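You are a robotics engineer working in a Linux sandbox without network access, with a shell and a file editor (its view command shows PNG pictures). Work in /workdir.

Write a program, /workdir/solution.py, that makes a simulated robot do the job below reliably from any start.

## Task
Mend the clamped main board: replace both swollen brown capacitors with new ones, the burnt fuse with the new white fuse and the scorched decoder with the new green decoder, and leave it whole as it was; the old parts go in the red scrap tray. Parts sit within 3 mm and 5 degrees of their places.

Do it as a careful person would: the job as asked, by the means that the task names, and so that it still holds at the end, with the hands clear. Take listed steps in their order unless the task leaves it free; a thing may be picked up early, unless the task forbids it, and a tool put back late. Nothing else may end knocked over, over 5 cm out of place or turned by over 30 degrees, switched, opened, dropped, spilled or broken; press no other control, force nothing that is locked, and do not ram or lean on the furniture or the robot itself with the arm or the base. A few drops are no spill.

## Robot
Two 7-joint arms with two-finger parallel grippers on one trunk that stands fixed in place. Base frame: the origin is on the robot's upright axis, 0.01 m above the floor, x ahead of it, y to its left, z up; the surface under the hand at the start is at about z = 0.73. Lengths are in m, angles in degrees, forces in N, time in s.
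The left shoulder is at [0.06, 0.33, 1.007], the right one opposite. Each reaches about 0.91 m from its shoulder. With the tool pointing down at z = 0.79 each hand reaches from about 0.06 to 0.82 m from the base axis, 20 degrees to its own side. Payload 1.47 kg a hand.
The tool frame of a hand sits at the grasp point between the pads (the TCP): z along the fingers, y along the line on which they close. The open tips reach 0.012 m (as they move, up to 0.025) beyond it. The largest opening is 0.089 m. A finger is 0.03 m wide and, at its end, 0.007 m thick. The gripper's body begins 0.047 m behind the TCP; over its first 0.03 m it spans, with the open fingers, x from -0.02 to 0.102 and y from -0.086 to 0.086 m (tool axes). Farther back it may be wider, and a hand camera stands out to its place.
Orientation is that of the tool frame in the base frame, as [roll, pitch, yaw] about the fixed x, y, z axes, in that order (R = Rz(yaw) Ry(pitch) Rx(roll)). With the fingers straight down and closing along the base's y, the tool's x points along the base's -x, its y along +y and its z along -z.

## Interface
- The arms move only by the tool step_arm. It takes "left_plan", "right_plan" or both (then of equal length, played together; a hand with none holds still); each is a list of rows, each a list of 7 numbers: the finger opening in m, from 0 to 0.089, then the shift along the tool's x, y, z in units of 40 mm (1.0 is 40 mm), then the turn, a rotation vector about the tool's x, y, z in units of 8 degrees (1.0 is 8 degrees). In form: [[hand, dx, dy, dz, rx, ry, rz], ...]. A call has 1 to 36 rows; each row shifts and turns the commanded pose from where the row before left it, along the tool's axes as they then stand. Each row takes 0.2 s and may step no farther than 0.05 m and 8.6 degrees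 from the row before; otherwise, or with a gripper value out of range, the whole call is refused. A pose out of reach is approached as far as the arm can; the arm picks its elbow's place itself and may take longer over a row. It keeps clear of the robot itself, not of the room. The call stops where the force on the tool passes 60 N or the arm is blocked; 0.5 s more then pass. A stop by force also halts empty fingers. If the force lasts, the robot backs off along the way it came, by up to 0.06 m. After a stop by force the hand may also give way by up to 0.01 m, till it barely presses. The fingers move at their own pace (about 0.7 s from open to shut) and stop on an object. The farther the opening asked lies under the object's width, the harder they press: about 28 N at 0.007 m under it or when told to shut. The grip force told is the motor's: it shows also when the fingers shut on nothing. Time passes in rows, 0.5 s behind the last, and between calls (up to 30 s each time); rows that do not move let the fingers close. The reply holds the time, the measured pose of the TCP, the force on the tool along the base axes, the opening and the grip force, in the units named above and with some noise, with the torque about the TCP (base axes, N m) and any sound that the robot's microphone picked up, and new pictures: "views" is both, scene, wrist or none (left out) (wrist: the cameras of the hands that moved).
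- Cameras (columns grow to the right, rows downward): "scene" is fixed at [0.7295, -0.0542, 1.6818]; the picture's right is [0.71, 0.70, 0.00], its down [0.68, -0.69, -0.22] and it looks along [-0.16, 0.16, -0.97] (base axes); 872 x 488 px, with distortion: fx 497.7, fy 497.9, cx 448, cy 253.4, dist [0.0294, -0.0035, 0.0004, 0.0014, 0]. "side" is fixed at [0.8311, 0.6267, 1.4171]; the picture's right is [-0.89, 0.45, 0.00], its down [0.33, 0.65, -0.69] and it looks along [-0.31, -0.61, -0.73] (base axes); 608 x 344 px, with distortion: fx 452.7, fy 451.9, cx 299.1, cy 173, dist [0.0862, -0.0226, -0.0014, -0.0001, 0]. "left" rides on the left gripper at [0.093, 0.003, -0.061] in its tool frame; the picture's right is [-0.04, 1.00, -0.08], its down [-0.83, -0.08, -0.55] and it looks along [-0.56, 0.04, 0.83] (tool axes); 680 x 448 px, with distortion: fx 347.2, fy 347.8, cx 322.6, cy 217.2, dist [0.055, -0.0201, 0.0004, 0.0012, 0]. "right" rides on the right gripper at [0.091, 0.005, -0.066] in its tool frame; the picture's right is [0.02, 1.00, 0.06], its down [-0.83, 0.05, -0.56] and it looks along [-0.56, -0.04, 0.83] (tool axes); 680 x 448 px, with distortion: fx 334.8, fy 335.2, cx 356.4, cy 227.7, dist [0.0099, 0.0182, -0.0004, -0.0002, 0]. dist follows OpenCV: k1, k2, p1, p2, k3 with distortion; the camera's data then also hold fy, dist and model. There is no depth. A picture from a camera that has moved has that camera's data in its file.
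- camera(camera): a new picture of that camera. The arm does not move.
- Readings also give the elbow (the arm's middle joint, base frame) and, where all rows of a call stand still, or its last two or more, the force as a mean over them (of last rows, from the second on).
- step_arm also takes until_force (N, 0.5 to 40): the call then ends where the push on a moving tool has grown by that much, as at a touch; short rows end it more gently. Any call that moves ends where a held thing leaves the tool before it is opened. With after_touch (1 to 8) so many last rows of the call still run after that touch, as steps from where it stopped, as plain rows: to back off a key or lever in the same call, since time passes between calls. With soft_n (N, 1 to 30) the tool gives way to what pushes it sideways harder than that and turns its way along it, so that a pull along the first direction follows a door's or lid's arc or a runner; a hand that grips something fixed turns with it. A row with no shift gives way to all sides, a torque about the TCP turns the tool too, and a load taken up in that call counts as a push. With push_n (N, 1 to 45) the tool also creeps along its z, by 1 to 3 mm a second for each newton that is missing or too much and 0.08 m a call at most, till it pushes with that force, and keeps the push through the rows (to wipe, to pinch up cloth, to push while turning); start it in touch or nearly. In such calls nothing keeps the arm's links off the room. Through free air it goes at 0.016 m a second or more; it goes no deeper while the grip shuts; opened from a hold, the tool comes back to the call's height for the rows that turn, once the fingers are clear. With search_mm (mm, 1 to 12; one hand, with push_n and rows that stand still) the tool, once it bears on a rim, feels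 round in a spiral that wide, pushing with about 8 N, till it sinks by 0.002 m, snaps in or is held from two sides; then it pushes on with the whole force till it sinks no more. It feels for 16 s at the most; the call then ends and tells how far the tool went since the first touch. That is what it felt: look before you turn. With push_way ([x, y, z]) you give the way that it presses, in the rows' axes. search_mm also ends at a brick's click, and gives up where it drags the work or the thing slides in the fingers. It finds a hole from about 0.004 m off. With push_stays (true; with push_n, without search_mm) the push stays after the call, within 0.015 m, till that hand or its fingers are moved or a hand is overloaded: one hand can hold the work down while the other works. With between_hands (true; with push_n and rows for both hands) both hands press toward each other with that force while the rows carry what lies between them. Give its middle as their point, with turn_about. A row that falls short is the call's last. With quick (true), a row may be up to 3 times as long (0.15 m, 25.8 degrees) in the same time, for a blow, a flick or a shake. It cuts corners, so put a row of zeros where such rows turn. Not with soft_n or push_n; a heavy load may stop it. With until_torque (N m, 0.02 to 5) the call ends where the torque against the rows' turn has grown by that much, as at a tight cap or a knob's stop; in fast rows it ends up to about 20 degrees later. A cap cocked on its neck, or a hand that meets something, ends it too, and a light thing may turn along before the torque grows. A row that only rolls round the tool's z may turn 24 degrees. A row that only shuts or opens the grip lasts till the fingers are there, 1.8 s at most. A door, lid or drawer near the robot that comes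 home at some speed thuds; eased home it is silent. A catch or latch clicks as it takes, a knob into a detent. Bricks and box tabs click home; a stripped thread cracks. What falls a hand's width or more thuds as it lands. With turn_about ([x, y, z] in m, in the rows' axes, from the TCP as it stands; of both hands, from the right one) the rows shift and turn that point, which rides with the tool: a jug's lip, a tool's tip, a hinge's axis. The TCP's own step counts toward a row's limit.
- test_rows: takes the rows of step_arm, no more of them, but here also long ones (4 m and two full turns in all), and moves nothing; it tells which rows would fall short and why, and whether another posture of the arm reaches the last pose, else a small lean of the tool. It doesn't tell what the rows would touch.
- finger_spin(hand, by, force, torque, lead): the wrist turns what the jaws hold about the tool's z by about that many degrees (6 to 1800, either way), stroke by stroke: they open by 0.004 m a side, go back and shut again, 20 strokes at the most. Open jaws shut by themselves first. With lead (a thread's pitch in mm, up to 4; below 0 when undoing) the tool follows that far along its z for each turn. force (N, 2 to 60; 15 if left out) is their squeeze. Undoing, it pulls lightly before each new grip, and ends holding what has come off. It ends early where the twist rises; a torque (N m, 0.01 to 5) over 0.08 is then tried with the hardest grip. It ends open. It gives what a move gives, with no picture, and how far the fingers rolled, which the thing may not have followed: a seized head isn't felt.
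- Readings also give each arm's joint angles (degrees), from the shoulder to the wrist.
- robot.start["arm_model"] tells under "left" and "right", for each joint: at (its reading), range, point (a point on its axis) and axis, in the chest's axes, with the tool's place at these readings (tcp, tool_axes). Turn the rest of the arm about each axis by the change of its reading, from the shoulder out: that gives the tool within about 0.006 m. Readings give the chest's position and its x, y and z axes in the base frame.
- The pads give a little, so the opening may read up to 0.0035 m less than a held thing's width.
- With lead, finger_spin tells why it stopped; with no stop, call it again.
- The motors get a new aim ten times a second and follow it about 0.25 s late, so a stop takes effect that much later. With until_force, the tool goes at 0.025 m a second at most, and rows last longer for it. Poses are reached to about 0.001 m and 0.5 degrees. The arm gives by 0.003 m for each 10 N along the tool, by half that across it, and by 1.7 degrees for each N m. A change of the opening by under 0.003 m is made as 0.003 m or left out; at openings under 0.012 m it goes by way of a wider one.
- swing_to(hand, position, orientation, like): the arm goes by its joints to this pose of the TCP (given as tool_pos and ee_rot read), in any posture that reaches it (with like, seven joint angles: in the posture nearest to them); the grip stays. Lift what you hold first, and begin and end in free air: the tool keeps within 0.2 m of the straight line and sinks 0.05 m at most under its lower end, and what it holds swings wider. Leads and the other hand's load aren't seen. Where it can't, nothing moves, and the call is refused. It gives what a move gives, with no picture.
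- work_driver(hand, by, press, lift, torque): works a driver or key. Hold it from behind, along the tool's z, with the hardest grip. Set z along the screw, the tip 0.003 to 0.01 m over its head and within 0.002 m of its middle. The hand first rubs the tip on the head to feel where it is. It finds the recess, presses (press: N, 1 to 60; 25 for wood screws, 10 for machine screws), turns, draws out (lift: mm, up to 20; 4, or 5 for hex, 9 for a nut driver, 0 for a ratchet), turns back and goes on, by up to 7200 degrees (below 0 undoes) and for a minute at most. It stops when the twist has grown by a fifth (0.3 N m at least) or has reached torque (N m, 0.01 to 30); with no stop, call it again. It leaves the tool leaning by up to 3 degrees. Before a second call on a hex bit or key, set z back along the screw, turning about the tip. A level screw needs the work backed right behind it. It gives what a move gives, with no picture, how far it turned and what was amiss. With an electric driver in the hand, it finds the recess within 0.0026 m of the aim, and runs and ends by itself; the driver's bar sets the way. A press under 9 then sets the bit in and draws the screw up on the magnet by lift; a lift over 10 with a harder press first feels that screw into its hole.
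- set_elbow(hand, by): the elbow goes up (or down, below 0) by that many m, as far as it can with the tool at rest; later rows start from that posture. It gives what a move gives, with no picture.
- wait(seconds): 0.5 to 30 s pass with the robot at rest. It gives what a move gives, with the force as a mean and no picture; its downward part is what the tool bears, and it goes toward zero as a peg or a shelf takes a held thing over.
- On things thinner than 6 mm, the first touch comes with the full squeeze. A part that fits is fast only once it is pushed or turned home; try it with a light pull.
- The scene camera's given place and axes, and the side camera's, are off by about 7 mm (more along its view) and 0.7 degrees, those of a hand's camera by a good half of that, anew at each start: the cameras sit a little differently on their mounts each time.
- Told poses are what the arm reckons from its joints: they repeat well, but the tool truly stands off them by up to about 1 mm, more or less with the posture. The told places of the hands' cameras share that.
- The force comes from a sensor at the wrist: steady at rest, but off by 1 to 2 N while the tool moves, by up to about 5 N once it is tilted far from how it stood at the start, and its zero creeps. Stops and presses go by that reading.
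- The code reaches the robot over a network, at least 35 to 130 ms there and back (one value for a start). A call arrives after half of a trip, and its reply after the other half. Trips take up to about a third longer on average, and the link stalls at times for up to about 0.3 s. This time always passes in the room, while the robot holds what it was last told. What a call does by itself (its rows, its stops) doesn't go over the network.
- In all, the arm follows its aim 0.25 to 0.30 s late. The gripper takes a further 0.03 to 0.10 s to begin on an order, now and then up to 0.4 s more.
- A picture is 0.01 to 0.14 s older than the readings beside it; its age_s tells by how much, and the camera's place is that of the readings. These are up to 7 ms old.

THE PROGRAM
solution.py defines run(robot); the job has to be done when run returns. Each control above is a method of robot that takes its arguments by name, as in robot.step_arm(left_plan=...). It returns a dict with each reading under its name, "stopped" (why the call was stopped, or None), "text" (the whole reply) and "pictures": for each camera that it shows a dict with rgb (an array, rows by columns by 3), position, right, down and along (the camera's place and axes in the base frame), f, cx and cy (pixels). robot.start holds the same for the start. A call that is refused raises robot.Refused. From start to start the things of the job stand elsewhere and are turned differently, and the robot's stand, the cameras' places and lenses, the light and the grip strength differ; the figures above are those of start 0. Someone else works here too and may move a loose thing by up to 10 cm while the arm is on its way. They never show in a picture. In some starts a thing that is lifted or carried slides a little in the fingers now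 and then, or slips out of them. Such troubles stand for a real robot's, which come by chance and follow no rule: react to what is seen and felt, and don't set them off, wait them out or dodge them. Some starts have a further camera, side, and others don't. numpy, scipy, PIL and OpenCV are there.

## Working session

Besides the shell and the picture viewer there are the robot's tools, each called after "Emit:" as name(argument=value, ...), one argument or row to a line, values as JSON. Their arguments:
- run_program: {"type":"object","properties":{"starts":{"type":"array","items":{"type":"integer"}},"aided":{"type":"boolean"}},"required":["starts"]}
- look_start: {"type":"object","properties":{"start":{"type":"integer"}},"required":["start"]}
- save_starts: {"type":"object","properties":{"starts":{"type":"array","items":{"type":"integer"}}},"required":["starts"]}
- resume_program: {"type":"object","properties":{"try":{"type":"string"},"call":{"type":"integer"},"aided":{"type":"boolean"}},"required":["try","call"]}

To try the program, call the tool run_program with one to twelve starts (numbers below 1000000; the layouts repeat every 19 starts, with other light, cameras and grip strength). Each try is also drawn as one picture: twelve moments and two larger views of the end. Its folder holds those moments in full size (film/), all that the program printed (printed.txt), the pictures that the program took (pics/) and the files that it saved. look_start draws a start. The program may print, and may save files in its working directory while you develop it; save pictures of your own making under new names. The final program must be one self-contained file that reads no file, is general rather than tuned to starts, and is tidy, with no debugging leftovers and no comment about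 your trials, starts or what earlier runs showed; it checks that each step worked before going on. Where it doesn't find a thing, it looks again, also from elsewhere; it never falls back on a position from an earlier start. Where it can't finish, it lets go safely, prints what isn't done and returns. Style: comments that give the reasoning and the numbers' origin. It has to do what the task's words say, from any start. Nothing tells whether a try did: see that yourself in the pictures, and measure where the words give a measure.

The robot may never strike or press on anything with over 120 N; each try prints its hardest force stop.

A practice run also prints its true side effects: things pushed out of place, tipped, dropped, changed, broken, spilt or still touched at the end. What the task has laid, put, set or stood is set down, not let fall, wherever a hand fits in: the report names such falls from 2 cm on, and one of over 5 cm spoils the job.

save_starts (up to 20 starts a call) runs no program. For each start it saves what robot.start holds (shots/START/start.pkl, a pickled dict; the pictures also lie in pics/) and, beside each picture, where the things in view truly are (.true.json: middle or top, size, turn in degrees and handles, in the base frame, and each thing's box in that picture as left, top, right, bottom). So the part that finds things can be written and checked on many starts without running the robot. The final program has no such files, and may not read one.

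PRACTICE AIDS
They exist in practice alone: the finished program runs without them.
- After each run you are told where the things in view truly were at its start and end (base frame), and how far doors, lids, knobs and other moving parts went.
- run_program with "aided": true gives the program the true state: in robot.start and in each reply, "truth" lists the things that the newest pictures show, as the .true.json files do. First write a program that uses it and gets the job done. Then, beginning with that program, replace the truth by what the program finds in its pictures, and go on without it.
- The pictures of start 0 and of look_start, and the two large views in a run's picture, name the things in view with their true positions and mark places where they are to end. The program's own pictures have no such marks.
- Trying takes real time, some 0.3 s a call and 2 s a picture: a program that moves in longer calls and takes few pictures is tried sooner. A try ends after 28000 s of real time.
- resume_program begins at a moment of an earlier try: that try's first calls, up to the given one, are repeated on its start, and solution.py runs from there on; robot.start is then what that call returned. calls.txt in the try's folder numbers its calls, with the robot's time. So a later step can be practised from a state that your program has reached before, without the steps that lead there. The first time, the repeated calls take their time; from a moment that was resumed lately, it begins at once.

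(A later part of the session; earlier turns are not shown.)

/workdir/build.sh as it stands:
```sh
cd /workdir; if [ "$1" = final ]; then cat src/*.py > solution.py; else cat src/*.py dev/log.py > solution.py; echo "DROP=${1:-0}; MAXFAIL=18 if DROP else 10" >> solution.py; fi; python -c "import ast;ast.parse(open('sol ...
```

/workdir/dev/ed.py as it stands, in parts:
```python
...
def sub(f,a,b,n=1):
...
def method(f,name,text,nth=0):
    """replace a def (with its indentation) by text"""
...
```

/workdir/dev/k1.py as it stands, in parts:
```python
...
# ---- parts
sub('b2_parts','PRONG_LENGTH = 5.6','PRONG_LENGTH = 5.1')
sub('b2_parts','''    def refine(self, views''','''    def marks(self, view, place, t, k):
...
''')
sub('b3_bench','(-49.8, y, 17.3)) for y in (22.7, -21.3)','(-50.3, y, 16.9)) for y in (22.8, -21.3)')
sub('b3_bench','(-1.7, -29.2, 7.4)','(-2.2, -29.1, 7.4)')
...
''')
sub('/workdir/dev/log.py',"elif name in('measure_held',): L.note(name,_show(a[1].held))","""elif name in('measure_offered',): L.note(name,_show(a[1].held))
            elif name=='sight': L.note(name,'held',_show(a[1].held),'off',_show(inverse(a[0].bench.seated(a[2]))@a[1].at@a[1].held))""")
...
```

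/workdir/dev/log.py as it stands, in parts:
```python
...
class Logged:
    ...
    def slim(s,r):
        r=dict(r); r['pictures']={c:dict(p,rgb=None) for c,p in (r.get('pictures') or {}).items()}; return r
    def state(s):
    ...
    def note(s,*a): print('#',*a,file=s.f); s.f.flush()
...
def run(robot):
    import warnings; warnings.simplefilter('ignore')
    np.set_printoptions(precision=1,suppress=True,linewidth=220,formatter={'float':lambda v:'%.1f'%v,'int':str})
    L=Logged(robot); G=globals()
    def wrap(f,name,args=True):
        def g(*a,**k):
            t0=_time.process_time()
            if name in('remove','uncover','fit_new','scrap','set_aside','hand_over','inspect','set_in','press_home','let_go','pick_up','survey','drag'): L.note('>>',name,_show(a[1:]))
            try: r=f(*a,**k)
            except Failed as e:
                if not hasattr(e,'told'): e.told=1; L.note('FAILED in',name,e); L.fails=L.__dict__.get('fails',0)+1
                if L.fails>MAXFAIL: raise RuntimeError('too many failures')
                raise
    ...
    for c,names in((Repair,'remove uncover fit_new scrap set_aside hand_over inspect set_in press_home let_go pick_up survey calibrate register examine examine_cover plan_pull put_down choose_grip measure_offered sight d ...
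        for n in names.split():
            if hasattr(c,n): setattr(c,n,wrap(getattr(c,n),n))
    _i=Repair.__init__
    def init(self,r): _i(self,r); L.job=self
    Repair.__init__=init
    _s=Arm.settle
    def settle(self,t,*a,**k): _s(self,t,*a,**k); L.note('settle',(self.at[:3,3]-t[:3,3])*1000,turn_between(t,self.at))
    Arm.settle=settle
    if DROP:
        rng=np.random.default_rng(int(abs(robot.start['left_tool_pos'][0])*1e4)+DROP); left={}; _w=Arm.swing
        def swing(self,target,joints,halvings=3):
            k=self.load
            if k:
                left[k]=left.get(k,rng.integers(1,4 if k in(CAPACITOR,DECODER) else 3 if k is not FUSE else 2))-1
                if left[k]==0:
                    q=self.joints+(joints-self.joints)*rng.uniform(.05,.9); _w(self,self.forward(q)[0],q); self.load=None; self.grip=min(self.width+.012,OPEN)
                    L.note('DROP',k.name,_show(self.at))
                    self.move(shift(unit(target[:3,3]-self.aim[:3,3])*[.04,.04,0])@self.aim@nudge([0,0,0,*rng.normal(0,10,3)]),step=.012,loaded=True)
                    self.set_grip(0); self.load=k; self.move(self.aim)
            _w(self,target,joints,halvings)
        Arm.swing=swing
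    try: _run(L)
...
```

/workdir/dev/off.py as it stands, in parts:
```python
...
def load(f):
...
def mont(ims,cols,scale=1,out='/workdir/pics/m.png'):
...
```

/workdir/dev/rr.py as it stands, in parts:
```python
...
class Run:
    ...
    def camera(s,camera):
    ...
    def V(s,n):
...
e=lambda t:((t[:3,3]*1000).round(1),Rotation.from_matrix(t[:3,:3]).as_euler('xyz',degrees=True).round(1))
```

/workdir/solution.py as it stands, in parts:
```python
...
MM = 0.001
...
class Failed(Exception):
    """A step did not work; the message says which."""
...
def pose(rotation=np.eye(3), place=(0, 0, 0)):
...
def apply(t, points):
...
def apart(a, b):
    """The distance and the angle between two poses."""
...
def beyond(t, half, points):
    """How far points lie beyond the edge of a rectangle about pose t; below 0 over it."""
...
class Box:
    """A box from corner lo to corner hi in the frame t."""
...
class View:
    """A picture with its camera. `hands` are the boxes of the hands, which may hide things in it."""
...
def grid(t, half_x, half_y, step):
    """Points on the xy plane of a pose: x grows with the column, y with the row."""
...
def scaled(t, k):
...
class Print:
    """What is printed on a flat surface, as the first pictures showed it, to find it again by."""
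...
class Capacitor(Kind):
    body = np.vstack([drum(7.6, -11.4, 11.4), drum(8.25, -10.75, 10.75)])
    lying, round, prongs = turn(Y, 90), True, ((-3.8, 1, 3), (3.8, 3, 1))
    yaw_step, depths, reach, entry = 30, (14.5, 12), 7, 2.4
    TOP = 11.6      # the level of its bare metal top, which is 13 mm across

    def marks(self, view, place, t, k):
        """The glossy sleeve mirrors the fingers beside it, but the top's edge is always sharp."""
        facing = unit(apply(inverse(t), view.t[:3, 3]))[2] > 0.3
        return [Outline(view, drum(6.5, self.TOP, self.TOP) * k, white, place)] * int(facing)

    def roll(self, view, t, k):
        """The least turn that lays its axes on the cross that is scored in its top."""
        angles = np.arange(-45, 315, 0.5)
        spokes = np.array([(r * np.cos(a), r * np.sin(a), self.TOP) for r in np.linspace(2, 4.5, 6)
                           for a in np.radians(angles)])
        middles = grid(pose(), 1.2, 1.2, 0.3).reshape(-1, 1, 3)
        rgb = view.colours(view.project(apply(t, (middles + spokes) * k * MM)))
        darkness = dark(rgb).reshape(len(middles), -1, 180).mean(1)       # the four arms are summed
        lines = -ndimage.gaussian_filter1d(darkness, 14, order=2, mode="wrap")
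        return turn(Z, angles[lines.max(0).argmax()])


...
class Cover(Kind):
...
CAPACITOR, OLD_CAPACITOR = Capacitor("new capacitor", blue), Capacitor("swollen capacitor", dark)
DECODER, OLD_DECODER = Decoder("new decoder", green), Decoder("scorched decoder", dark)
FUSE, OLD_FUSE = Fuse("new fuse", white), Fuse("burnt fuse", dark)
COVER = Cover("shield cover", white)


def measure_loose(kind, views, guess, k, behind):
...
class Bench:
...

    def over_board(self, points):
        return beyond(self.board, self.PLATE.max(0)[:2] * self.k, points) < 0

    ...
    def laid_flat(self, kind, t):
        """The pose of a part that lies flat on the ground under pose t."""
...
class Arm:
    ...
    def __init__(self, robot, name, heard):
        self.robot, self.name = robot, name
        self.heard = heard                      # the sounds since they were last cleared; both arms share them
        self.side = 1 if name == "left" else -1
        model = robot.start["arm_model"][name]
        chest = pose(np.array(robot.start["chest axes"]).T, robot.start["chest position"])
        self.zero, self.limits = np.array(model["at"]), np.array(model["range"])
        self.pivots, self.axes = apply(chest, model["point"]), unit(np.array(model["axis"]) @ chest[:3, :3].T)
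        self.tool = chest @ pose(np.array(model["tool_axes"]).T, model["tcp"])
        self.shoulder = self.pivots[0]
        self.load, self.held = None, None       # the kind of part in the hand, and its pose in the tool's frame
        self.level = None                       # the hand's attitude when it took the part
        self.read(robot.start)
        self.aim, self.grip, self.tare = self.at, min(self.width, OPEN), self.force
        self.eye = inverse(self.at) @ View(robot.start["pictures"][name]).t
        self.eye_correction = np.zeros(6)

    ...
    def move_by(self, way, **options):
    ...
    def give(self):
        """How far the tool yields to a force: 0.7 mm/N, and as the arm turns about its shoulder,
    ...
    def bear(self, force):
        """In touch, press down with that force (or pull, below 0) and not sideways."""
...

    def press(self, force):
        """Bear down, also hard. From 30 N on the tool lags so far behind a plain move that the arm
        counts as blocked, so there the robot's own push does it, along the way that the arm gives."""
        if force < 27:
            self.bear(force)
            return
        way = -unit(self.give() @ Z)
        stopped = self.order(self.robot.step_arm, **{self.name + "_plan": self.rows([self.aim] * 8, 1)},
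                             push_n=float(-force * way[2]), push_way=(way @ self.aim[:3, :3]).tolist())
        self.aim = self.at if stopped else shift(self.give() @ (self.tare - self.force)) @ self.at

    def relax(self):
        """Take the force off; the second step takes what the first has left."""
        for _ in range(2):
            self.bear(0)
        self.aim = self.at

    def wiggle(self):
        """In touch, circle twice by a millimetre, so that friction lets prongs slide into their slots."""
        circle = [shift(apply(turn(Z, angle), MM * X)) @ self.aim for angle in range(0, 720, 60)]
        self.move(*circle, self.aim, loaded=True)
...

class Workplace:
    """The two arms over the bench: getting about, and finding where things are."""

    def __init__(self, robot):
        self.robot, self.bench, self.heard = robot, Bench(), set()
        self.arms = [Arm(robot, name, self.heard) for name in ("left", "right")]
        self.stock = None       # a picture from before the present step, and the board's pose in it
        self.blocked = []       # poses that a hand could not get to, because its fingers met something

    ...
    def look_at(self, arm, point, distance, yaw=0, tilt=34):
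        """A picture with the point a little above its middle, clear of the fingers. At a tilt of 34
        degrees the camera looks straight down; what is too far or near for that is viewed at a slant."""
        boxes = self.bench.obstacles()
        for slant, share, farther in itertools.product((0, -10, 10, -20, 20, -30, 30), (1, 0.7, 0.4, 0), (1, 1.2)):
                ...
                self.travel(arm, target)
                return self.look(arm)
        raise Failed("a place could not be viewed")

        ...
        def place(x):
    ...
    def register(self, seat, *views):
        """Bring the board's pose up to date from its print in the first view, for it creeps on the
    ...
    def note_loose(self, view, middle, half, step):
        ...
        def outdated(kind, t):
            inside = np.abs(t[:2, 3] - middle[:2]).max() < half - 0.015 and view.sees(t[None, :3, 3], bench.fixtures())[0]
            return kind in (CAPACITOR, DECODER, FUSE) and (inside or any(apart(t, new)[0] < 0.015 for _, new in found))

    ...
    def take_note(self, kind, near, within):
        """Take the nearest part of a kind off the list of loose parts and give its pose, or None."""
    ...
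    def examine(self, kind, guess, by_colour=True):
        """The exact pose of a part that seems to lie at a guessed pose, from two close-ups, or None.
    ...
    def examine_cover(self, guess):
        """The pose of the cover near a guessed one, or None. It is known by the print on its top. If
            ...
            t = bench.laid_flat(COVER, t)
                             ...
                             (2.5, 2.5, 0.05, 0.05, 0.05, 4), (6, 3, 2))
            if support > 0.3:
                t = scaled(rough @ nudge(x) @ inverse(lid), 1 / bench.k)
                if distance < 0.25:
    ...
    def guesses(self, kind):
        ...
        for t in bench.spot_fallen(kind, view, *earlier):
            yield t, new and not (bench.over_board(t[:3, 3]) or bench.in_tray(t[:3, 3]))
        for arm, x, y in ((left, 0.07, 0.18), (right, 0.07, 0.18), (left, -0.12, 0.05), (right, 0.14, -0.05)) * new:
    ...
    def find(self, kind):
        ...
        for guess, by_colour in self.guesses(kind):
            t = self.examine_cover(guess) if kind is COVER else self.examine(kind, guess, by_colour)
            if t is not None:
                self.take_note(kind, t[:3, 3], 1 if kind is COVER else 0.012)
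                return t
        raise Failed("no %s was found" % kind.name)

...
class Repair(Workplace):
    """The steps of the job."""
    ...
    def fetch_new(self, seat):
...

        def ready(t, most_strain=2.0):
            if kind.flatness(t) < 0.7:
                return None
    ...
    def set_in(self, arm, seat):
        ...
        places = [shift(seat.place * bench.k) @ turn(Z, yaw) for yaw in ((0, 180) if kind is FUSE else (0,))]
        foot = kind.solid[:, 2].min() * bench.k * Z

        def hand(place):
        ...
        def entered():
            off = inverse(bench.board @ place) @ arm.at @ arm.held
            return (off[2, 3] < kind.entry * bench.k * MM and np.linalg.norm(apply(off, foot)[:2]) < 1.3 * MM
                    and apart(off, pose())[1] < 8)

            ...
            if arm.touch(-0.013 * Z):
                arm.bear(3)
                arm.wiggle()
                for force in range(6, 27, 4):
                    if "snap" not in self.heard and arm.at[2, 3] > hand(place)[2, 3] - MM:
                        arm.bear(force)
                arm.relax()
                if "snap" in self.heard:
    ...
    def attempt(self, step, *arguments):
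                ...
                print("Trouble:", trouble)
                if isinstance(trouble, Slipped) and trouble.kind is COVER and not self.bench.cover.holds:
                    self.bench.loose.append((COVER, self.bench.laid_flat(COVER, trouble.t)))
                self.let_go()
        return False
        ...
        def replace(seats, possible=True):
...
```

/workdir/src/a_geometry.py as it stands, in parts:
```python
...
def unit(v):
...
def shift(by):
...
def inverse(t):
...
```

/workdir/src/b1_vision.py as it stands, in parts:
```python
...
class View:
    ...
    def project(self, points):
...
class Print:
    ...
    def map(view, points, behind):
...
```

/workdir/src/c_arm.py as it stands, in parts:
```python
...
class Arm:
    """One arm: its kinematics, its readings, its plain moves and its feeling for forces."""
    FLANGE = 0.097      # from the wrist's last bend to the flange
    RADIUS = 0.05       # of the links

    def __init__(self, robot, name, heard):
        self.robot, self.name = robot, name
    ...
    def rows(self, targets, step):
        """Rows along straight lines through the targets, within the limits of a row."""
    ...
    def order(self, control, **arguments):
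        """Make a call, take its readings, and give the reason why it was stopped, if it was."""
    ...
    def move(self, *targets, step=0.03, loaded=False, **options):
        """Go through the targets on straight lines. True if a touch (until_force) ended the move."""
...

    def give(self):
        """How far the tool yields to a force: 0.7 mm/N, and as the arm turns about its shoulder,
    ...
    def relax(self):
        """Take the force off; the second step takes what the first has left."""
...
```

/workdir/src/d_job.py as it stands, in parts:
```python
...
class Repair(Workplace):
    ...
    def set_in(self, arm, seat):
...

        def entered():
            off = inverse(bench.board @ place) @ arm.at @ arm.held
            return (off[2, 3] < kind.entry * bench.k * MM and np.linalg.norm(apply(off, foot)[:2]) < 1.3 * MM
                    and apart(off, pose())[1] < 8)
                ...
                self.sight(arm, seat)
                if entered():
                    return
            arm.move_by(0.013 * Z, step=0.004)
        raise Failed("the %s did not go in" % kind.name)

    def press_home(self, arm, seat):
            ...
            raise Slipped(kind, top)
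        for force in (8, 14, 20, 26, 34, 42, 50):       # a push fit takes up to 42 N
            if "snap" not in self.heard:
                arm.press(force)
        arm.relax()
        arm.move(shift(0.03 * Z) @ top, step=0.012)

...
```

```bash
cd /workdir/dev; python - <<'E'
from ed import *
sub('b2_parts','(14.5, 12), 7, 2.4','(14.5, 12), 7, 2.9')
sub('c_arm','''    def press(self, force):''','''    def bear_over(self, place, force):
        """Likewise, but keep the tool over a place, so that a part on its prongs cannot keel over."""
        more = force - (self.force - self.tare)[2]
        self.move_by(0.8 * (place - self.at[:3, 3]) * [1, 1, 0] - 0.9 * more * self.give() @ Z, loaded=True)

    def press(self, force):''')
sub('d_job','''                arm.bear(3)
                arm.wiggle()
                for force in range(6, 27, 4):
                    if "snap" not in self.heard and arm.at[2, 3] > hand(place)[2, 3] - MM:
                        arm.bear(force)
''','''                for force in (3, 6, 10, 14, 18, 22, 26, 28):
                    if "snap" in self.heard or arm.at[2, 3] < hand(place)[2, 3] - MM:
                        break
                    arm.bear_over(hand(place)[:3, 3], force)
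                    if force in (3, 14, 22) and arm.at[2, 3] > hand(place)[2, 3] + entry:
                        arm.wiggle()
''')
sub('d_job','''        foot = kind.solid[:, 2].min() * bench.k * Z
''','''        foot, entry = kind.solid[:, 2].min() * bench.k * Z, kind.entry * bench.k * MM
''')
sub('d_job','''            return (off[2, 3] < kind.entry * bench.k * MM and np.linalg.norm(apply(off, foot)[:2]) < 1.3 * MM
                    and apart(off, pose())[1] < 8)''','''            return off[2, 3] < entry and np.linalg.norm(apply(off, foot)[:2]) < 1.3 * MM and apart(off, pose())[1] < 8''')
sub('/workdir/dev/log.py','''    L=Logged(robot); G=globals()
''','''    if 'STATE' in globals():
        for n in('left','right'): robot.start['pictures'][n]=robot.camera(camera=n)['pictures'][n]
        robot.start.update({k:v for k,v in robot.wait(seconds=.5).items() if k!='pictures'}); robot.start['arm_model']=STATE[0]
    L=Logged(robot); G=globals()
''')
E
cat > res.py <<'E'
# res.py RUN CALL 'code' [STOCKCALL]: solution.py that takes up the state at that camera call and runs the code (J, B, left, right)
import sys,pickle,base64,os,glob,json
from rr import *
r=Run(sys.argv[1]); n=int(sys.argv[2]); os.system('sh /workdir/build.sh')
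stock=None
if len(sys.argv)>4:
    m=int(sys.argv[4]); v=r.V(m); r.J.register(r.B.fuse,v); p=r.camera('x')['pictures']['x']; p['rgb']=cv2.imencode('.png',p['rgb'])[1]
    stock=(p,v.t,[(b.t,b.half) for b in v.hands],r.B.board)
blob=base64.b64encode(pickle.dumps((r.start['arm_model'],r.rec[n],[np.float16(p.image) for p in(r.B.board_print,r.B.cover_print)],stock)))
open('/workdir/solution.py','a').write('''
import base64
STATE=pickle.loads(base64.b64decode(%r))
def _run(robot):
    K={k.name:k for k in(CAPACITOR,OLD_CAPACITOR,DECODER,OLD_DECODER,FUSE,OLD_FUSE,COVER)}; K[None]=None
    J=Repair(robot); B=J.bench; st=STATE[1]; left,right=J.arms
    for a,d in zip(J.arms,st['arms']): a.__dict__.update(d); a.load=K[d['load']]
    B.__dict__.update(st['bench']); B.loose=[(K[e[0]],*e[1:]) for e in st['loose']]
    for x,h in zip(B.seats,st['holds']): x.holds=K[h]
    for n,im,h in zip(('board_print','cover_print'),STATE[2],((.074,.044),COVER.size[:2]/2-2*MM)):
        p=Print.__new__(Print); p.points=grid(pose(),*h,Print.STEP); p.image=np.float32(im); setattr(B,n,p)
    if STATE[3]:
        p,t,hs,b=STATE[3]; p['rgb']=cv2.imdecode(p['rgb'],1); v=View(p,[Box(a,-h,h) for a,h in hs]); v.t=t; J.stock=v,b
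    %s
'''%(blob,sys.argv[3].replace('\n','\n    ')))
E
W=80 ../lg 021_start3 576 586 a 2>/dev/null | grep camera || (cd ..; W=80 ./lg 021_start3 576 586 a | grep camera)
```

```text
581:388 camera left
```

```bash
cd /workdir/dev; python res.py 021_start3 388 'J.fetch_new=lambda s:left
J.fit_new(B.capacitors[1]); J.let_go()'
```

```text
(no output)
```

Emit:
resume_program(
  try="021_start3",
  call=388,
)

```text
start 3: the program ran to its end; ended at 682 s after 47 calls; force stops 0; side effects: none; picture: runs/024_start3/film.png
truly, at the start (base frame, m): clamped main board middle [0.6, -0.016, 0.771], turned -88.0 degrees; new blue capacitor middle [0.682, 0.216, 0.763], turned -125.0 degrees; new blue capacitor middle [0.706, 0.153, 0.755], turned 25.0 degrees; new white fuse middle [0.5, 0.207, 0.755], turned 71.0 degrees; new green decoder middle [0.507, -0.041, 0.756], turned 0.0 degrees; tin shield cover middle [0.619, -0.062, 0.795], turned -88.0 degrees; swollen brown capacitor middle [0.57, 0.048, 0.796], turned -88.0 degrees; swollen brown capacitor middle [0.627, 0.05, 0.796], turned -88.0 degrees; burnt fuse middle [0.562, -0.015, 0.786], turned -88.0 degrees; red scrap tray top [0.622, -0.264, 0.756], turned -88.0 degrees; red scrap tray middle [0.622, -0.264, 0.767], turned -88.0 degrees; slate work mat middle [0.59, -0.023, 0.754], turned -88.0 degrees
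truly, at the end (base frame, m): clamped main board middle [0.599, -0.015, 0.771], turned -88.0 degrees; new blue capacitor middle [0.566, 0.051, 0.798], turned -90.0 degrees; new blue capacitor middle [0.626, 0.052, 0.797], turned -87.0 degrees; new white fuse middle [0.5, 0.207, 0.755], turned 71.0 degrees; new green decoder middle [0.507, -0.041, 0.756], turned 0.0 degrees; tin shield cover middle [0.619, -0.062, 0.795], turned -88.0 degrees; swollen brown capacitor middle [0.647, -0.273, 0.767], turned -84.0 degrees; swollen brown capacitor middle [0.603, -0.25, 0.767], turned -122.0 degrees; burnt fuse middle [0.562, -0.015, 0.786], turned -88.0 degrees; red scrap tray top [0.622, -0.264, 0.756], turned -88.0 degrees; slate work mat middle [0.59, -0.023, 0.754], turned -88.0 degrees; red scrap tray middle [0.622, -0.264, 0.767], turned -88.0 degrees
95, in run
    try: _run(L)
         ~~~~^^^
  File "solution.py", line 2115, in _run
    J.fit_new(B.capacitors[1]); J.let_go()
    ~~~~~~~~~^^^^^^^^^^^^^^^^^
  File "solution.py", line 2060, in g
    try: r=f(*a,**k)
           ~^^^^^^^^
  File "solution.py", line 1925, in fit_new
    raise Failed("the %s did not snap home" % seat.new.name)
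<run_path>.Failed: the new capacitor did not snap home
```

```bash
cd /workdir; python dev/ins.py 024 | cut -c1-220; grep -A14 TOUCH runs/024_start3/log.txt | head -16 | cut -c1-75
```

```text
== 024_start3
2 L cap 
   <.8 1 1 h0.6,26.6 r0,1 off -0.2,-0.0,13.5 r0,-1,0> T7.2@0 6.0@3 5.9@4 5.6@8 5.1@12 4.9@12 4.7@17 4.2@19 3.7@18 2.1@21 -2.1@22 -1.7@7 
   <.9 .4 1 h0.3,22.4 r7,5 off -1.2,-2.9,2.6 r7,-3,1> |top T22.0@0 22.0@6 22.0@12 22.0@16 21.9@22 21.0@32 20.7@41 20.2@2 FAIL snap! snap!
11 632.4 st L 7 until_=3 [568.8 47.8 832.7] F [0.4 0.1 -0.1] w 21.1 stopped
12 633.2 st L 1  [567.6 48.4 832.2] F [0.1 -1.3 2.5] w 21.1  
13 636.4 st L 13  [567.1 48.3 831.5] F [-0.4 -1.7 3.0] w 21.1  
14 637.2 st L 1  [567.2 48.3 831.4] F [-1.2 -1.4 4.7] w 21.1  
15 638.0 st L 1  [567.1 48.7 831.1] F [-2.5 -1.6 8.6] w 21.1  
16 638.9 st L 1  [567.0 48.8 830.6] F [-3.1 -1.3 12.7] w 21.1  
17 642.1 st L 13  [567.0 48.7 830.4] F [-3.2 -1.2 12.9] w 21.1  
18 643.0 st L 1  [567.4 48.6 830.2] F [-4.4 -0.4 17.3] w 21.1  
19 643.8 st L 1  [568.2 48.2 829.7] F [-3.8 -2.0 19.1] w 21.1  
20 647.0 st L 13  [569.0 48.0 829.2] F [-1.8 -2.0 18.1] w 21.1  
21 647.8 st L 1  [567.4 48.7 827.6] F [-0.8 -3.3 21.0] w 21.1  
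22 648.6 st L 1  [565.7 49.7 823.4] F [-3.1 -2.9 22.5] w 21.1  
23 649.4 st L 1  [566.6 48.9 823.8] F [-3.9 0.4 7.7] w 21.1  
24 650.3 st L 1  [566.5 48.8 823.9] F [-1.6 0.3 0.1] w 21.1  
25 camera left
--
```

```bash
cd /workdir; grep -n "snap\|press_home" runs/024_start3/log.txt | cut -c1-120; grep -A9 TOUCH runs/024_start3/log.txt | tail -10 | cut -c1-85; cd dev; python - <<'E'
import cv2,glob,numpy as np
from off import *
import json
fs=sorted(glob.glob('/workdir/runs/024_start3/pics/*.png'),key=lambda f:int(f.split('/')[-1].split('_')[0]))[-4:]; ims=[]
for f in fs:
    p=json.load(open(f[:-3]+'json')); p['rgb']=cv2.imread(f)[:,:,::-1]; v=View(p); u=v.project(np.array([.569,.049,.795])); ims.append(cv2.getRectSubPix(np.ascontiguousarray(p['rgb']),(110,110),tuple(map(float,u))))
mont(ims,4,3.4)
E
```

```text
46:# >> press_home (left seat:capacitor)
64:# FAILED in fit_new the new capacitor did not snap home
76:    raise Failed("the %s did not snap home" % seat.new.name)
77:<run_path>.Failed: the new capacitor did not snap home
34 668.6 st L 8 until_=3 [570.0 47.5 843.3] F [0.1 -0.3 0.9] w 0.0 stopped in row 6 (
35 669.4 st L 1  [569.1 47.7 843.3] F [0.0 0.2 6.2] w 0.0  
36 670.2 st L 1  [568.6 48.0 843.3] F [1.0 -0.7 12.4] w 0.0  
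37 671.0 st L 1  [568.0 48.3 843.3] F [2.0 -0.3 16.7] w 0.0  
38 671.9 st L 1  [567.8 48.3 843.2] F [2.4 -1.2 22.6] w 0.0  
39 674.1 st L 8 push_n=29.520266832231613 [566.4 48.4 842.3] F [2.1 -1.6 32.0] w 0.0 
40 676.3 st L 8 push_n=36.46621196922729 [564.1 49.3 842.0] F [0.4 -0.8 41.6] w 0.0  
41 679.0 st L 8 push_n=43.412157106222956 [565.7 51.8 841.5] F [0.6 0.1 2.6] w 0.0 st
42 679.9 st L 1  [565.7 50.5 842.1] F [0.0 -0.3 0.1] w 0.0  
43 680.7 st L 1  [566.0 50.6 842.6] F [0.0 -0.3 0.1] w 0.0  
```

View /workdir/pics/m.png

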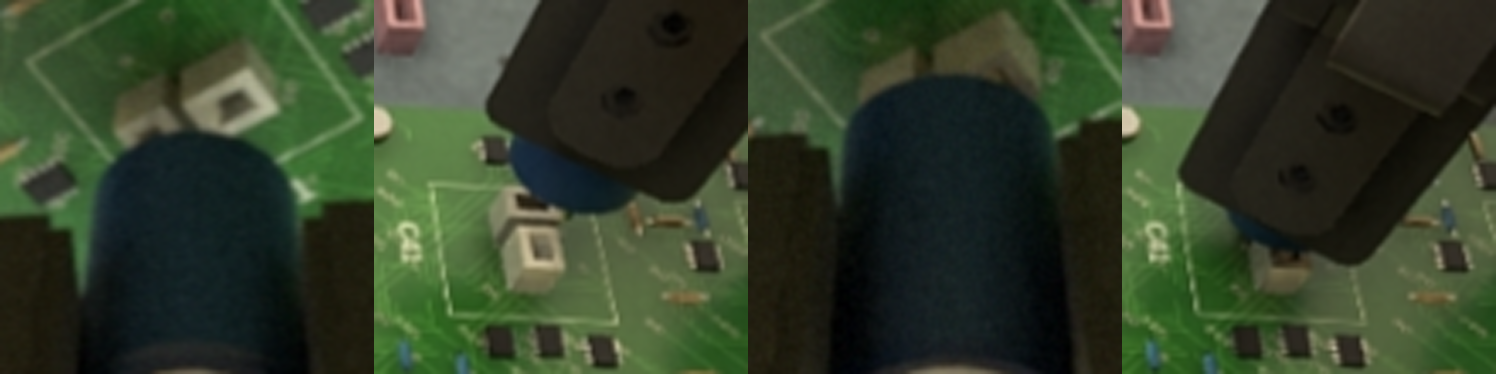

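```bash
cd /workdir/dev; python - <<'E'
from ed import *
method('c_arm','bear_over','')
method('c_arm','press','''
    def press(self, force):
        """Bear down harder. From 27 N on the tool lags so far behind a plain move that the arm soon
        counts as blocked, so there the robot's own push does it, along the way that the arm has given."""
        if force < self.PLAIN_FORCE:
            self.bear(force)
            return
        lag, before = self.aim[:3, 3] - self.at[:3, 3], max(self.pressure(), 10)
        stopped = self.order(self.robot.step_arm, **{self.name + "_plan": self.rows([self.aim] * 8, 1)},
                             push_n=float(np.clip(-force * unit(lag)[2], 1, 45)),
                             push_way=(unit(lag) @ self.aim[:3, :3]).tolist())
        self.aim = self.at if stopped else shift(lag * self.pressure() / before) @ self.at

    def push_in(self, home, most, sink, catches_above=1.0):
        """In touch, press down by 2 N more at a time, until there is a snap, the force is at its most or
        the tool has sunk so far under its home. It is steered to stay over that place, lest it push
        the part over, but yields to what guides the part. Only half of the arm's sideways give is
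        allowed for, as the part may give instead. While it may be caught on a rim, it is wiggled."""
        for step in range(26):
            height = self.at[2, 3] - home[2]
            if "snap" in self.heard or self.pressure() > most or height < -sink:
                break
            if self.pressure() > self.PLAIN_FORCE - 2:
                self.press(self.pressure() + 6)
                continue
            steer = 0.7 * (home - self.at[:3, 3]) + 0.25 * MM * (self.force - self.tare) - 1.1 * self.give() @ Z
            self.move_by([*steer[:2], -1.6 * MM], loaded=True)
            if step % 5 == 1 and height > catches_above:
                self.wiggle()
        self.relax()
''')
sub('c_arm','''    def give(self):''','''    def pressure(self):
        return self.force[2] - self.tare[2]

    def give(self):''')
sub('c_arm','''    RADIUS = 0.05       # of the links
''','''    RADIUS = 0.05       # of the links
    PLAIN_FORCE = 27
''')
sub('d_job','''                for force in (3, 6, 10, 14, 18, 22, 26, 28):
                    if "snap" in self.heard or arm.at[2, 3] < hand(place)[2, 3] - MM:
                        break
                    arm.bear_over(hand(place)[:3, 3], force)
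                    if force in (3, 14, 22) and arm.at[2, 3] > hand(place)[2, 3] + entry:
                        arm.wiggle()
                arm.relax()
''','''                arm.push_in(hand(place)[:3, 3], arm.PLAIN_FORCE - 2, MM, entry)
''')
sub('d_job','''        for force in (8, 14, 20, 26, 34, 42, 50):       # a push fit takes up to 42 N
            if "snap" not in self.heard:
                arm.press(force)
        arm.relax()
''','''        arm.push_in(top[:3, 3], 44, 4 * MM)       # a push fit takes up to 42 N
''')
sub('d_job','''                if entered():
                    return
''','''                if entered():
                    if kind.prongs:     # it snaps home only upright
                        arm.move(shift(offset()[2, 3] * Z) @ hand(place), loaded=True)
                    return
''')
sub('d_job','''        def entered():
            off = inverse(bench.board @ place) @ arm.at @ arm.held
''','''        def offset():
            return inverse(bench.board @ place) @ arm.at @ arm.held

        def entered():
            off = offset()
''')
sub('/workdir/dev/log.py','''    Arm.settle=settle
''','''    Arm.settle=settle
    _p=Arm.press
    def press(self,f):
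        if f>=27: L.note('lag',(self.aim-self.at)[:3,3]*1000)
        _p(self,f)
    Arm.press=press
''')
E
python res.py 021_start3 388 'J.fetch_new=lambda s:left
J.fit_new(B.capacitors[1]); J.let_go()'
```

```text
(no output)
```

Emit:
resume_program(
  try="021_start3",
  call=388,
)

```text
start 3: the program ran to its end; ended at 697 s after 66 calls; force stops 0; side effects: none; picture: runs/025_start3/film.png
truly, at the start (base frame, m): clamped main board middle [0.6, -0.016, 0.771], turned -88.0 degrees; new blue capacitor middle [0.682, 0.216, 0.763], turned -125.0 degrees; new blue capacitor middle [0.706, 0.153, 0.755], turned 25.0 degrees; new white fuse middle [0.5, 0.207, 0.755], turned 71.0 degrees; new green decoder middle [0.507, -0.041, 0.756], turned 0.0 degrees; tin shield cover middle [0.619, -0.062, 0.795], turned -88.0 degrees; swollen brown capacitor middle [0.57, 0.048, 0.796], turned -88.0 degrees; swollen brown capacitor middle [0.627, 0.05, 0.796], turned -88.0 degrees; burnt fuse middle [0.562, -0.015, 0.786], turned -88.0 degrees; red scrap tray top [0.622, -0.264, 0.756], turned -88.0 degrees; red scrap tray middle [0.622, -0.264, 0.767], turned -88.0 degrees; slate work mat middle [0.59, -0.023, 0.754], turned -88.0 degrees
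truly, at the end (base frame, m): clamped main board middle [0.6, -0.015, 0.771], turned -88.0 degrees; new blue capacitor middle [0.57, 0.048, 0.796], turned -88.0 degrees; new blue capacitor middle [0.627, 0.051, 0.797], turned -88.0 degrees; new white fuse middle [0.5, 0.207, 0.755], turned 71.0 degrees; new green decoder middle [0.507, -0.041, 0.756], turned 0.0 degrees; tin shield cover middle [0.619, -0.062, 0.795], turned -88.0 degrees; swollen brown capacitor middle [0.647, -0.273, 0.767], turned -84.0 degrees; swollen brown capacitor middle [0.603, -0.25, 0.767], turned -122.0 degrees; burnt fuse middle [0.562, -0.015, 0.786], turned -88.0 degrees; red scrap tray top [0.622, -0.264, 0.756], turned -88.0 degrees; blue cloth middle [0.581, -0.535, 0.765], its own corners [[0.712, -0.579, 0.745], [0.665, -0.505, 0.745], [0.515, -0.474, 0.745], [0.452, -0.619, 0.766]], 28% lying open; red scrap tray middle [0.622, -0.264, 0.767], turned -88.0 degrees
```

```bash
cd /workdir; sed -n '/TOUCH/,/let_go/p' runs/025_start3/log.txt | grep -v "fit \|camera\|register" | sed -E 's/^[0-9]+ [0-9.]+ st L //; s/(push_n=[0-9]+)[.0-9]*/\1/; s/ w [0-9.]+//' | cut -c1-100
```

```text
7 until_=3 [569.0 48.1 832.3] F [0.2 0.2 0.9] stopped in row 4 (left hand): TOUCH 
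1  [568.8 48.2 832.2] F [0.9 -0.2 3.0]  
1  [568.8 48.2 832.0] F [0.6 -0.1 4.0]  
13  [568.8 47.9 831.4] F [0.4 0.0 4.5]  
1  [568.8 47.9 831.4] F [-0.3 0.4 6.0]  
1  [568.7 48.0 831.0] F [0.0 0.1 7.8]  
1  [568.5 48.1 830.9] F [0.6 -0.2 8.8]  
1  [568.5 48.2 830.7] F [0.3 -0.1 10.1]  
1  [568.6 48.2 830.5] F [-1.1 0.7 13.2]  
13  [568.7 48.0 830.3] F [-0.6 0.7 12.4]  
1  [568.6 48.1 830.3] F [-1.0 0.9 14.9]  
1  [568.6 48.1 830.2] F [-1.6 1.1 16.2]  
1  [568.5 48.0 830.2] F [-1.7 0.9 18.5]  
1  [568.3 48.1 830.0] F [-0.5 0.3 19.4]  
1  [568.5 47.8 829.4] F [-0.8 0.4 21.2]  
13  [567.9 48.2 828.1] F [0.1 0.1 19.6]  
1  [568.1 48.2 827.7] F [-1.0 0.8 22.1]  
1  [568.3 47.8 826.9] F [-0.7 0.4 22.4]  
1  [568.2 47.8 826.5] F [-0.3 -0.1 23.0]  
1  [568.3 48.0 825.2] F [-0.5 -0.1 23.5]  
1  [567.9 48.1 823.3] F [-0.4 -0.2 23.9]  
1  [569.3 47.7 823.5] F [-2.2 1.6 6.0]  
1  [569.3 47.6 823.5] F [-1.6 1.2 1.7]  
# sight held T([0.0 0.5 22.2] [-180.0 0.0 58.0]) off T([0.3 -0.2 3.2] [-0.0 1.0 1.0])
1  [569.4 48.2 823.7] F [-1.6 -0.4 0.7]  
1  [570.5 48.4 823.6] F [0.1 0.2 -0.1]  
3  [569.6 48.4 854.1] F [0.0 0.1 -0.1]  
# >> press_home (left seat:capacitor)
1  [569.7 48.2 853.9] F [0.0 0.2 0.0]  
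12  [569.7 48.7 848.4] F [0.1 0.2 -0.1]  
12  [569.2 47.7 847.7] F [-0.1 0.0 0.2]  
# settle [0.3 -0.2 -0.4] [0.1 0.2 -0.0]
8 until_=3 [569.1 47.5 842.3] F [-0.2 -0.2 0.8] stopped in row 5 (left hand): TOUCH 
1  [568.7 47.7 842.2] F [-0.1 -0.4 3.1]  
1  [568.7 47.7 842.2] F [-0.2 -0.2 4.4]  
1  [568.9 47.7 842.2] F [-1.8 -0.3 7.6]  
1  [568.6 47.7 842.2] F [-1.1 0.0 8.7]  
1  [568.4 47.9 842.2] F [-0.6 -0.3 10.5]  
1  [568.5 47.9 842.2] F [-1.3 -0.9 12.1]  
1  [568.6 47.9 842.2] F [-2.2 0.9 15.5]  
1  [568.4 47.9 842.1] F [-2.4 0.7 18.1]  
1  [568.3 48.2 842.1] F [-2.0 -0.3 18.5]  
1  [568.2 48.0 842.0] F [-2.7 0.9 21.5]  
1  [568.2 47.9 841.9] F [-3.1 1.4 22.9]  
1  [568.0 48.0 841.7] F [-3.1 1.3 25.3]  
# lag [-4.7 3.3 -18.6]
8 push_n=29 [568.0 48.4 840.7] F [-4.5 1.0 32.7]  
# lag [-6.0 4.2 -24.1]
8 push_n=36 [567.8 48.1 837.9] F [-4.0 0.2 40.4]  snap
1  [569.9 47.5 838.1] F [-5.2 2.9 12.2]  
1  [570.4 47.2 838.1] F [-2.1 1.3 4.3]  
3  [570.0 47.9 865.8] F [0.2 0.1 0.1]  
# >> let_go ()
```

```bash
cd /workdir/dev; python - <<'E'
from ed import *
method('c_arm','relax','''
    def relax(self):
        """Take the force off, as far as it can be felt."""
        for _ in range(4):
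            self.bear(0)
            if np.linalg.norm(self.force - self.tare) < 2.5:
                break
        self.aim = self.at
''')
sub('d_job','''            if support > 0.3:
                t = scaled(rough''','''            if support > (0.8 if distance < 0.25 else 0.5):
                t = scaled(rough''')
sub('d_job','''                if isinstance(trouble, Slipped) and trouble.kind is COVER and not self.bench.cover.holds:
                    self.bench.loose.append((COVER, self.bench.laid_flat(COVER, trouble.t)))
''','')
sub('d_job','''            t = self.examine_cover(guess) if kind is COVER else self.examine(kind, guess, by_colour)
            if t is not None:
                self.take_note(kind, t[:3, 3], 1 if kind is COVER else 0.012)
                return t
''','''            with suppress(OutOfSight):
                t = self.examine_cover(guess) if kind is COVER else self.examine(kind, guess, by_colour)
                if t is not None:
                    self.take_note(kind, t[:3, 3], 0.012 if kind in NEW_PARTS else 0.15)
                    return t
            self.take_note(kind, guess[:3, 3], MM)
''')
sub('d_job','raise Failed("a place could not be viewed")','raise OutOfSight("a place could not be viewed")')
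sub('d_job','''class Workplace:''','''class OutOfSight(Failed):
    """No hand gets its camera over a place."""


class Workplace:''')
sub('b2_parts','''COVER = Cover("shield cover", white)
''','''COVER = Cover("shield cover", white)
NEW_PARTS = (CAPACITOR, DECODER, FUSE)
''')
sub('d_job','kind in (CAPACITOR, DECODER, FUSE)','kind in NEW_PARTS',0)
sub('d_job','''
        def ready(t, most_strain=2.0):''','''        if not any(fitters.values()):
            raise Failed("no hand can get at the seat of the %s" % kind.name)

        def ready(t, most_strain=2.0):''')
sub('b3_bench','''    def over_board(self, points):
        return beyond(self.board, self.PLATE.max(0)[:2] * self.k, points) < 0''','''    def over_board(self, points, margin=0.0):
        return beyond(self.board, self.PLATE.max(0)[:2] * self.k, points) < margin''')
sub('d_job','bench.over_board(t[:3, 3]) or','bench.over_board(t[:3, 3], 0.025) or')
E
cd ..; sh build.sh; tail -1 solution.py
```

```text
DROP=0; MAXFAIL=18 if DROP else 10
```

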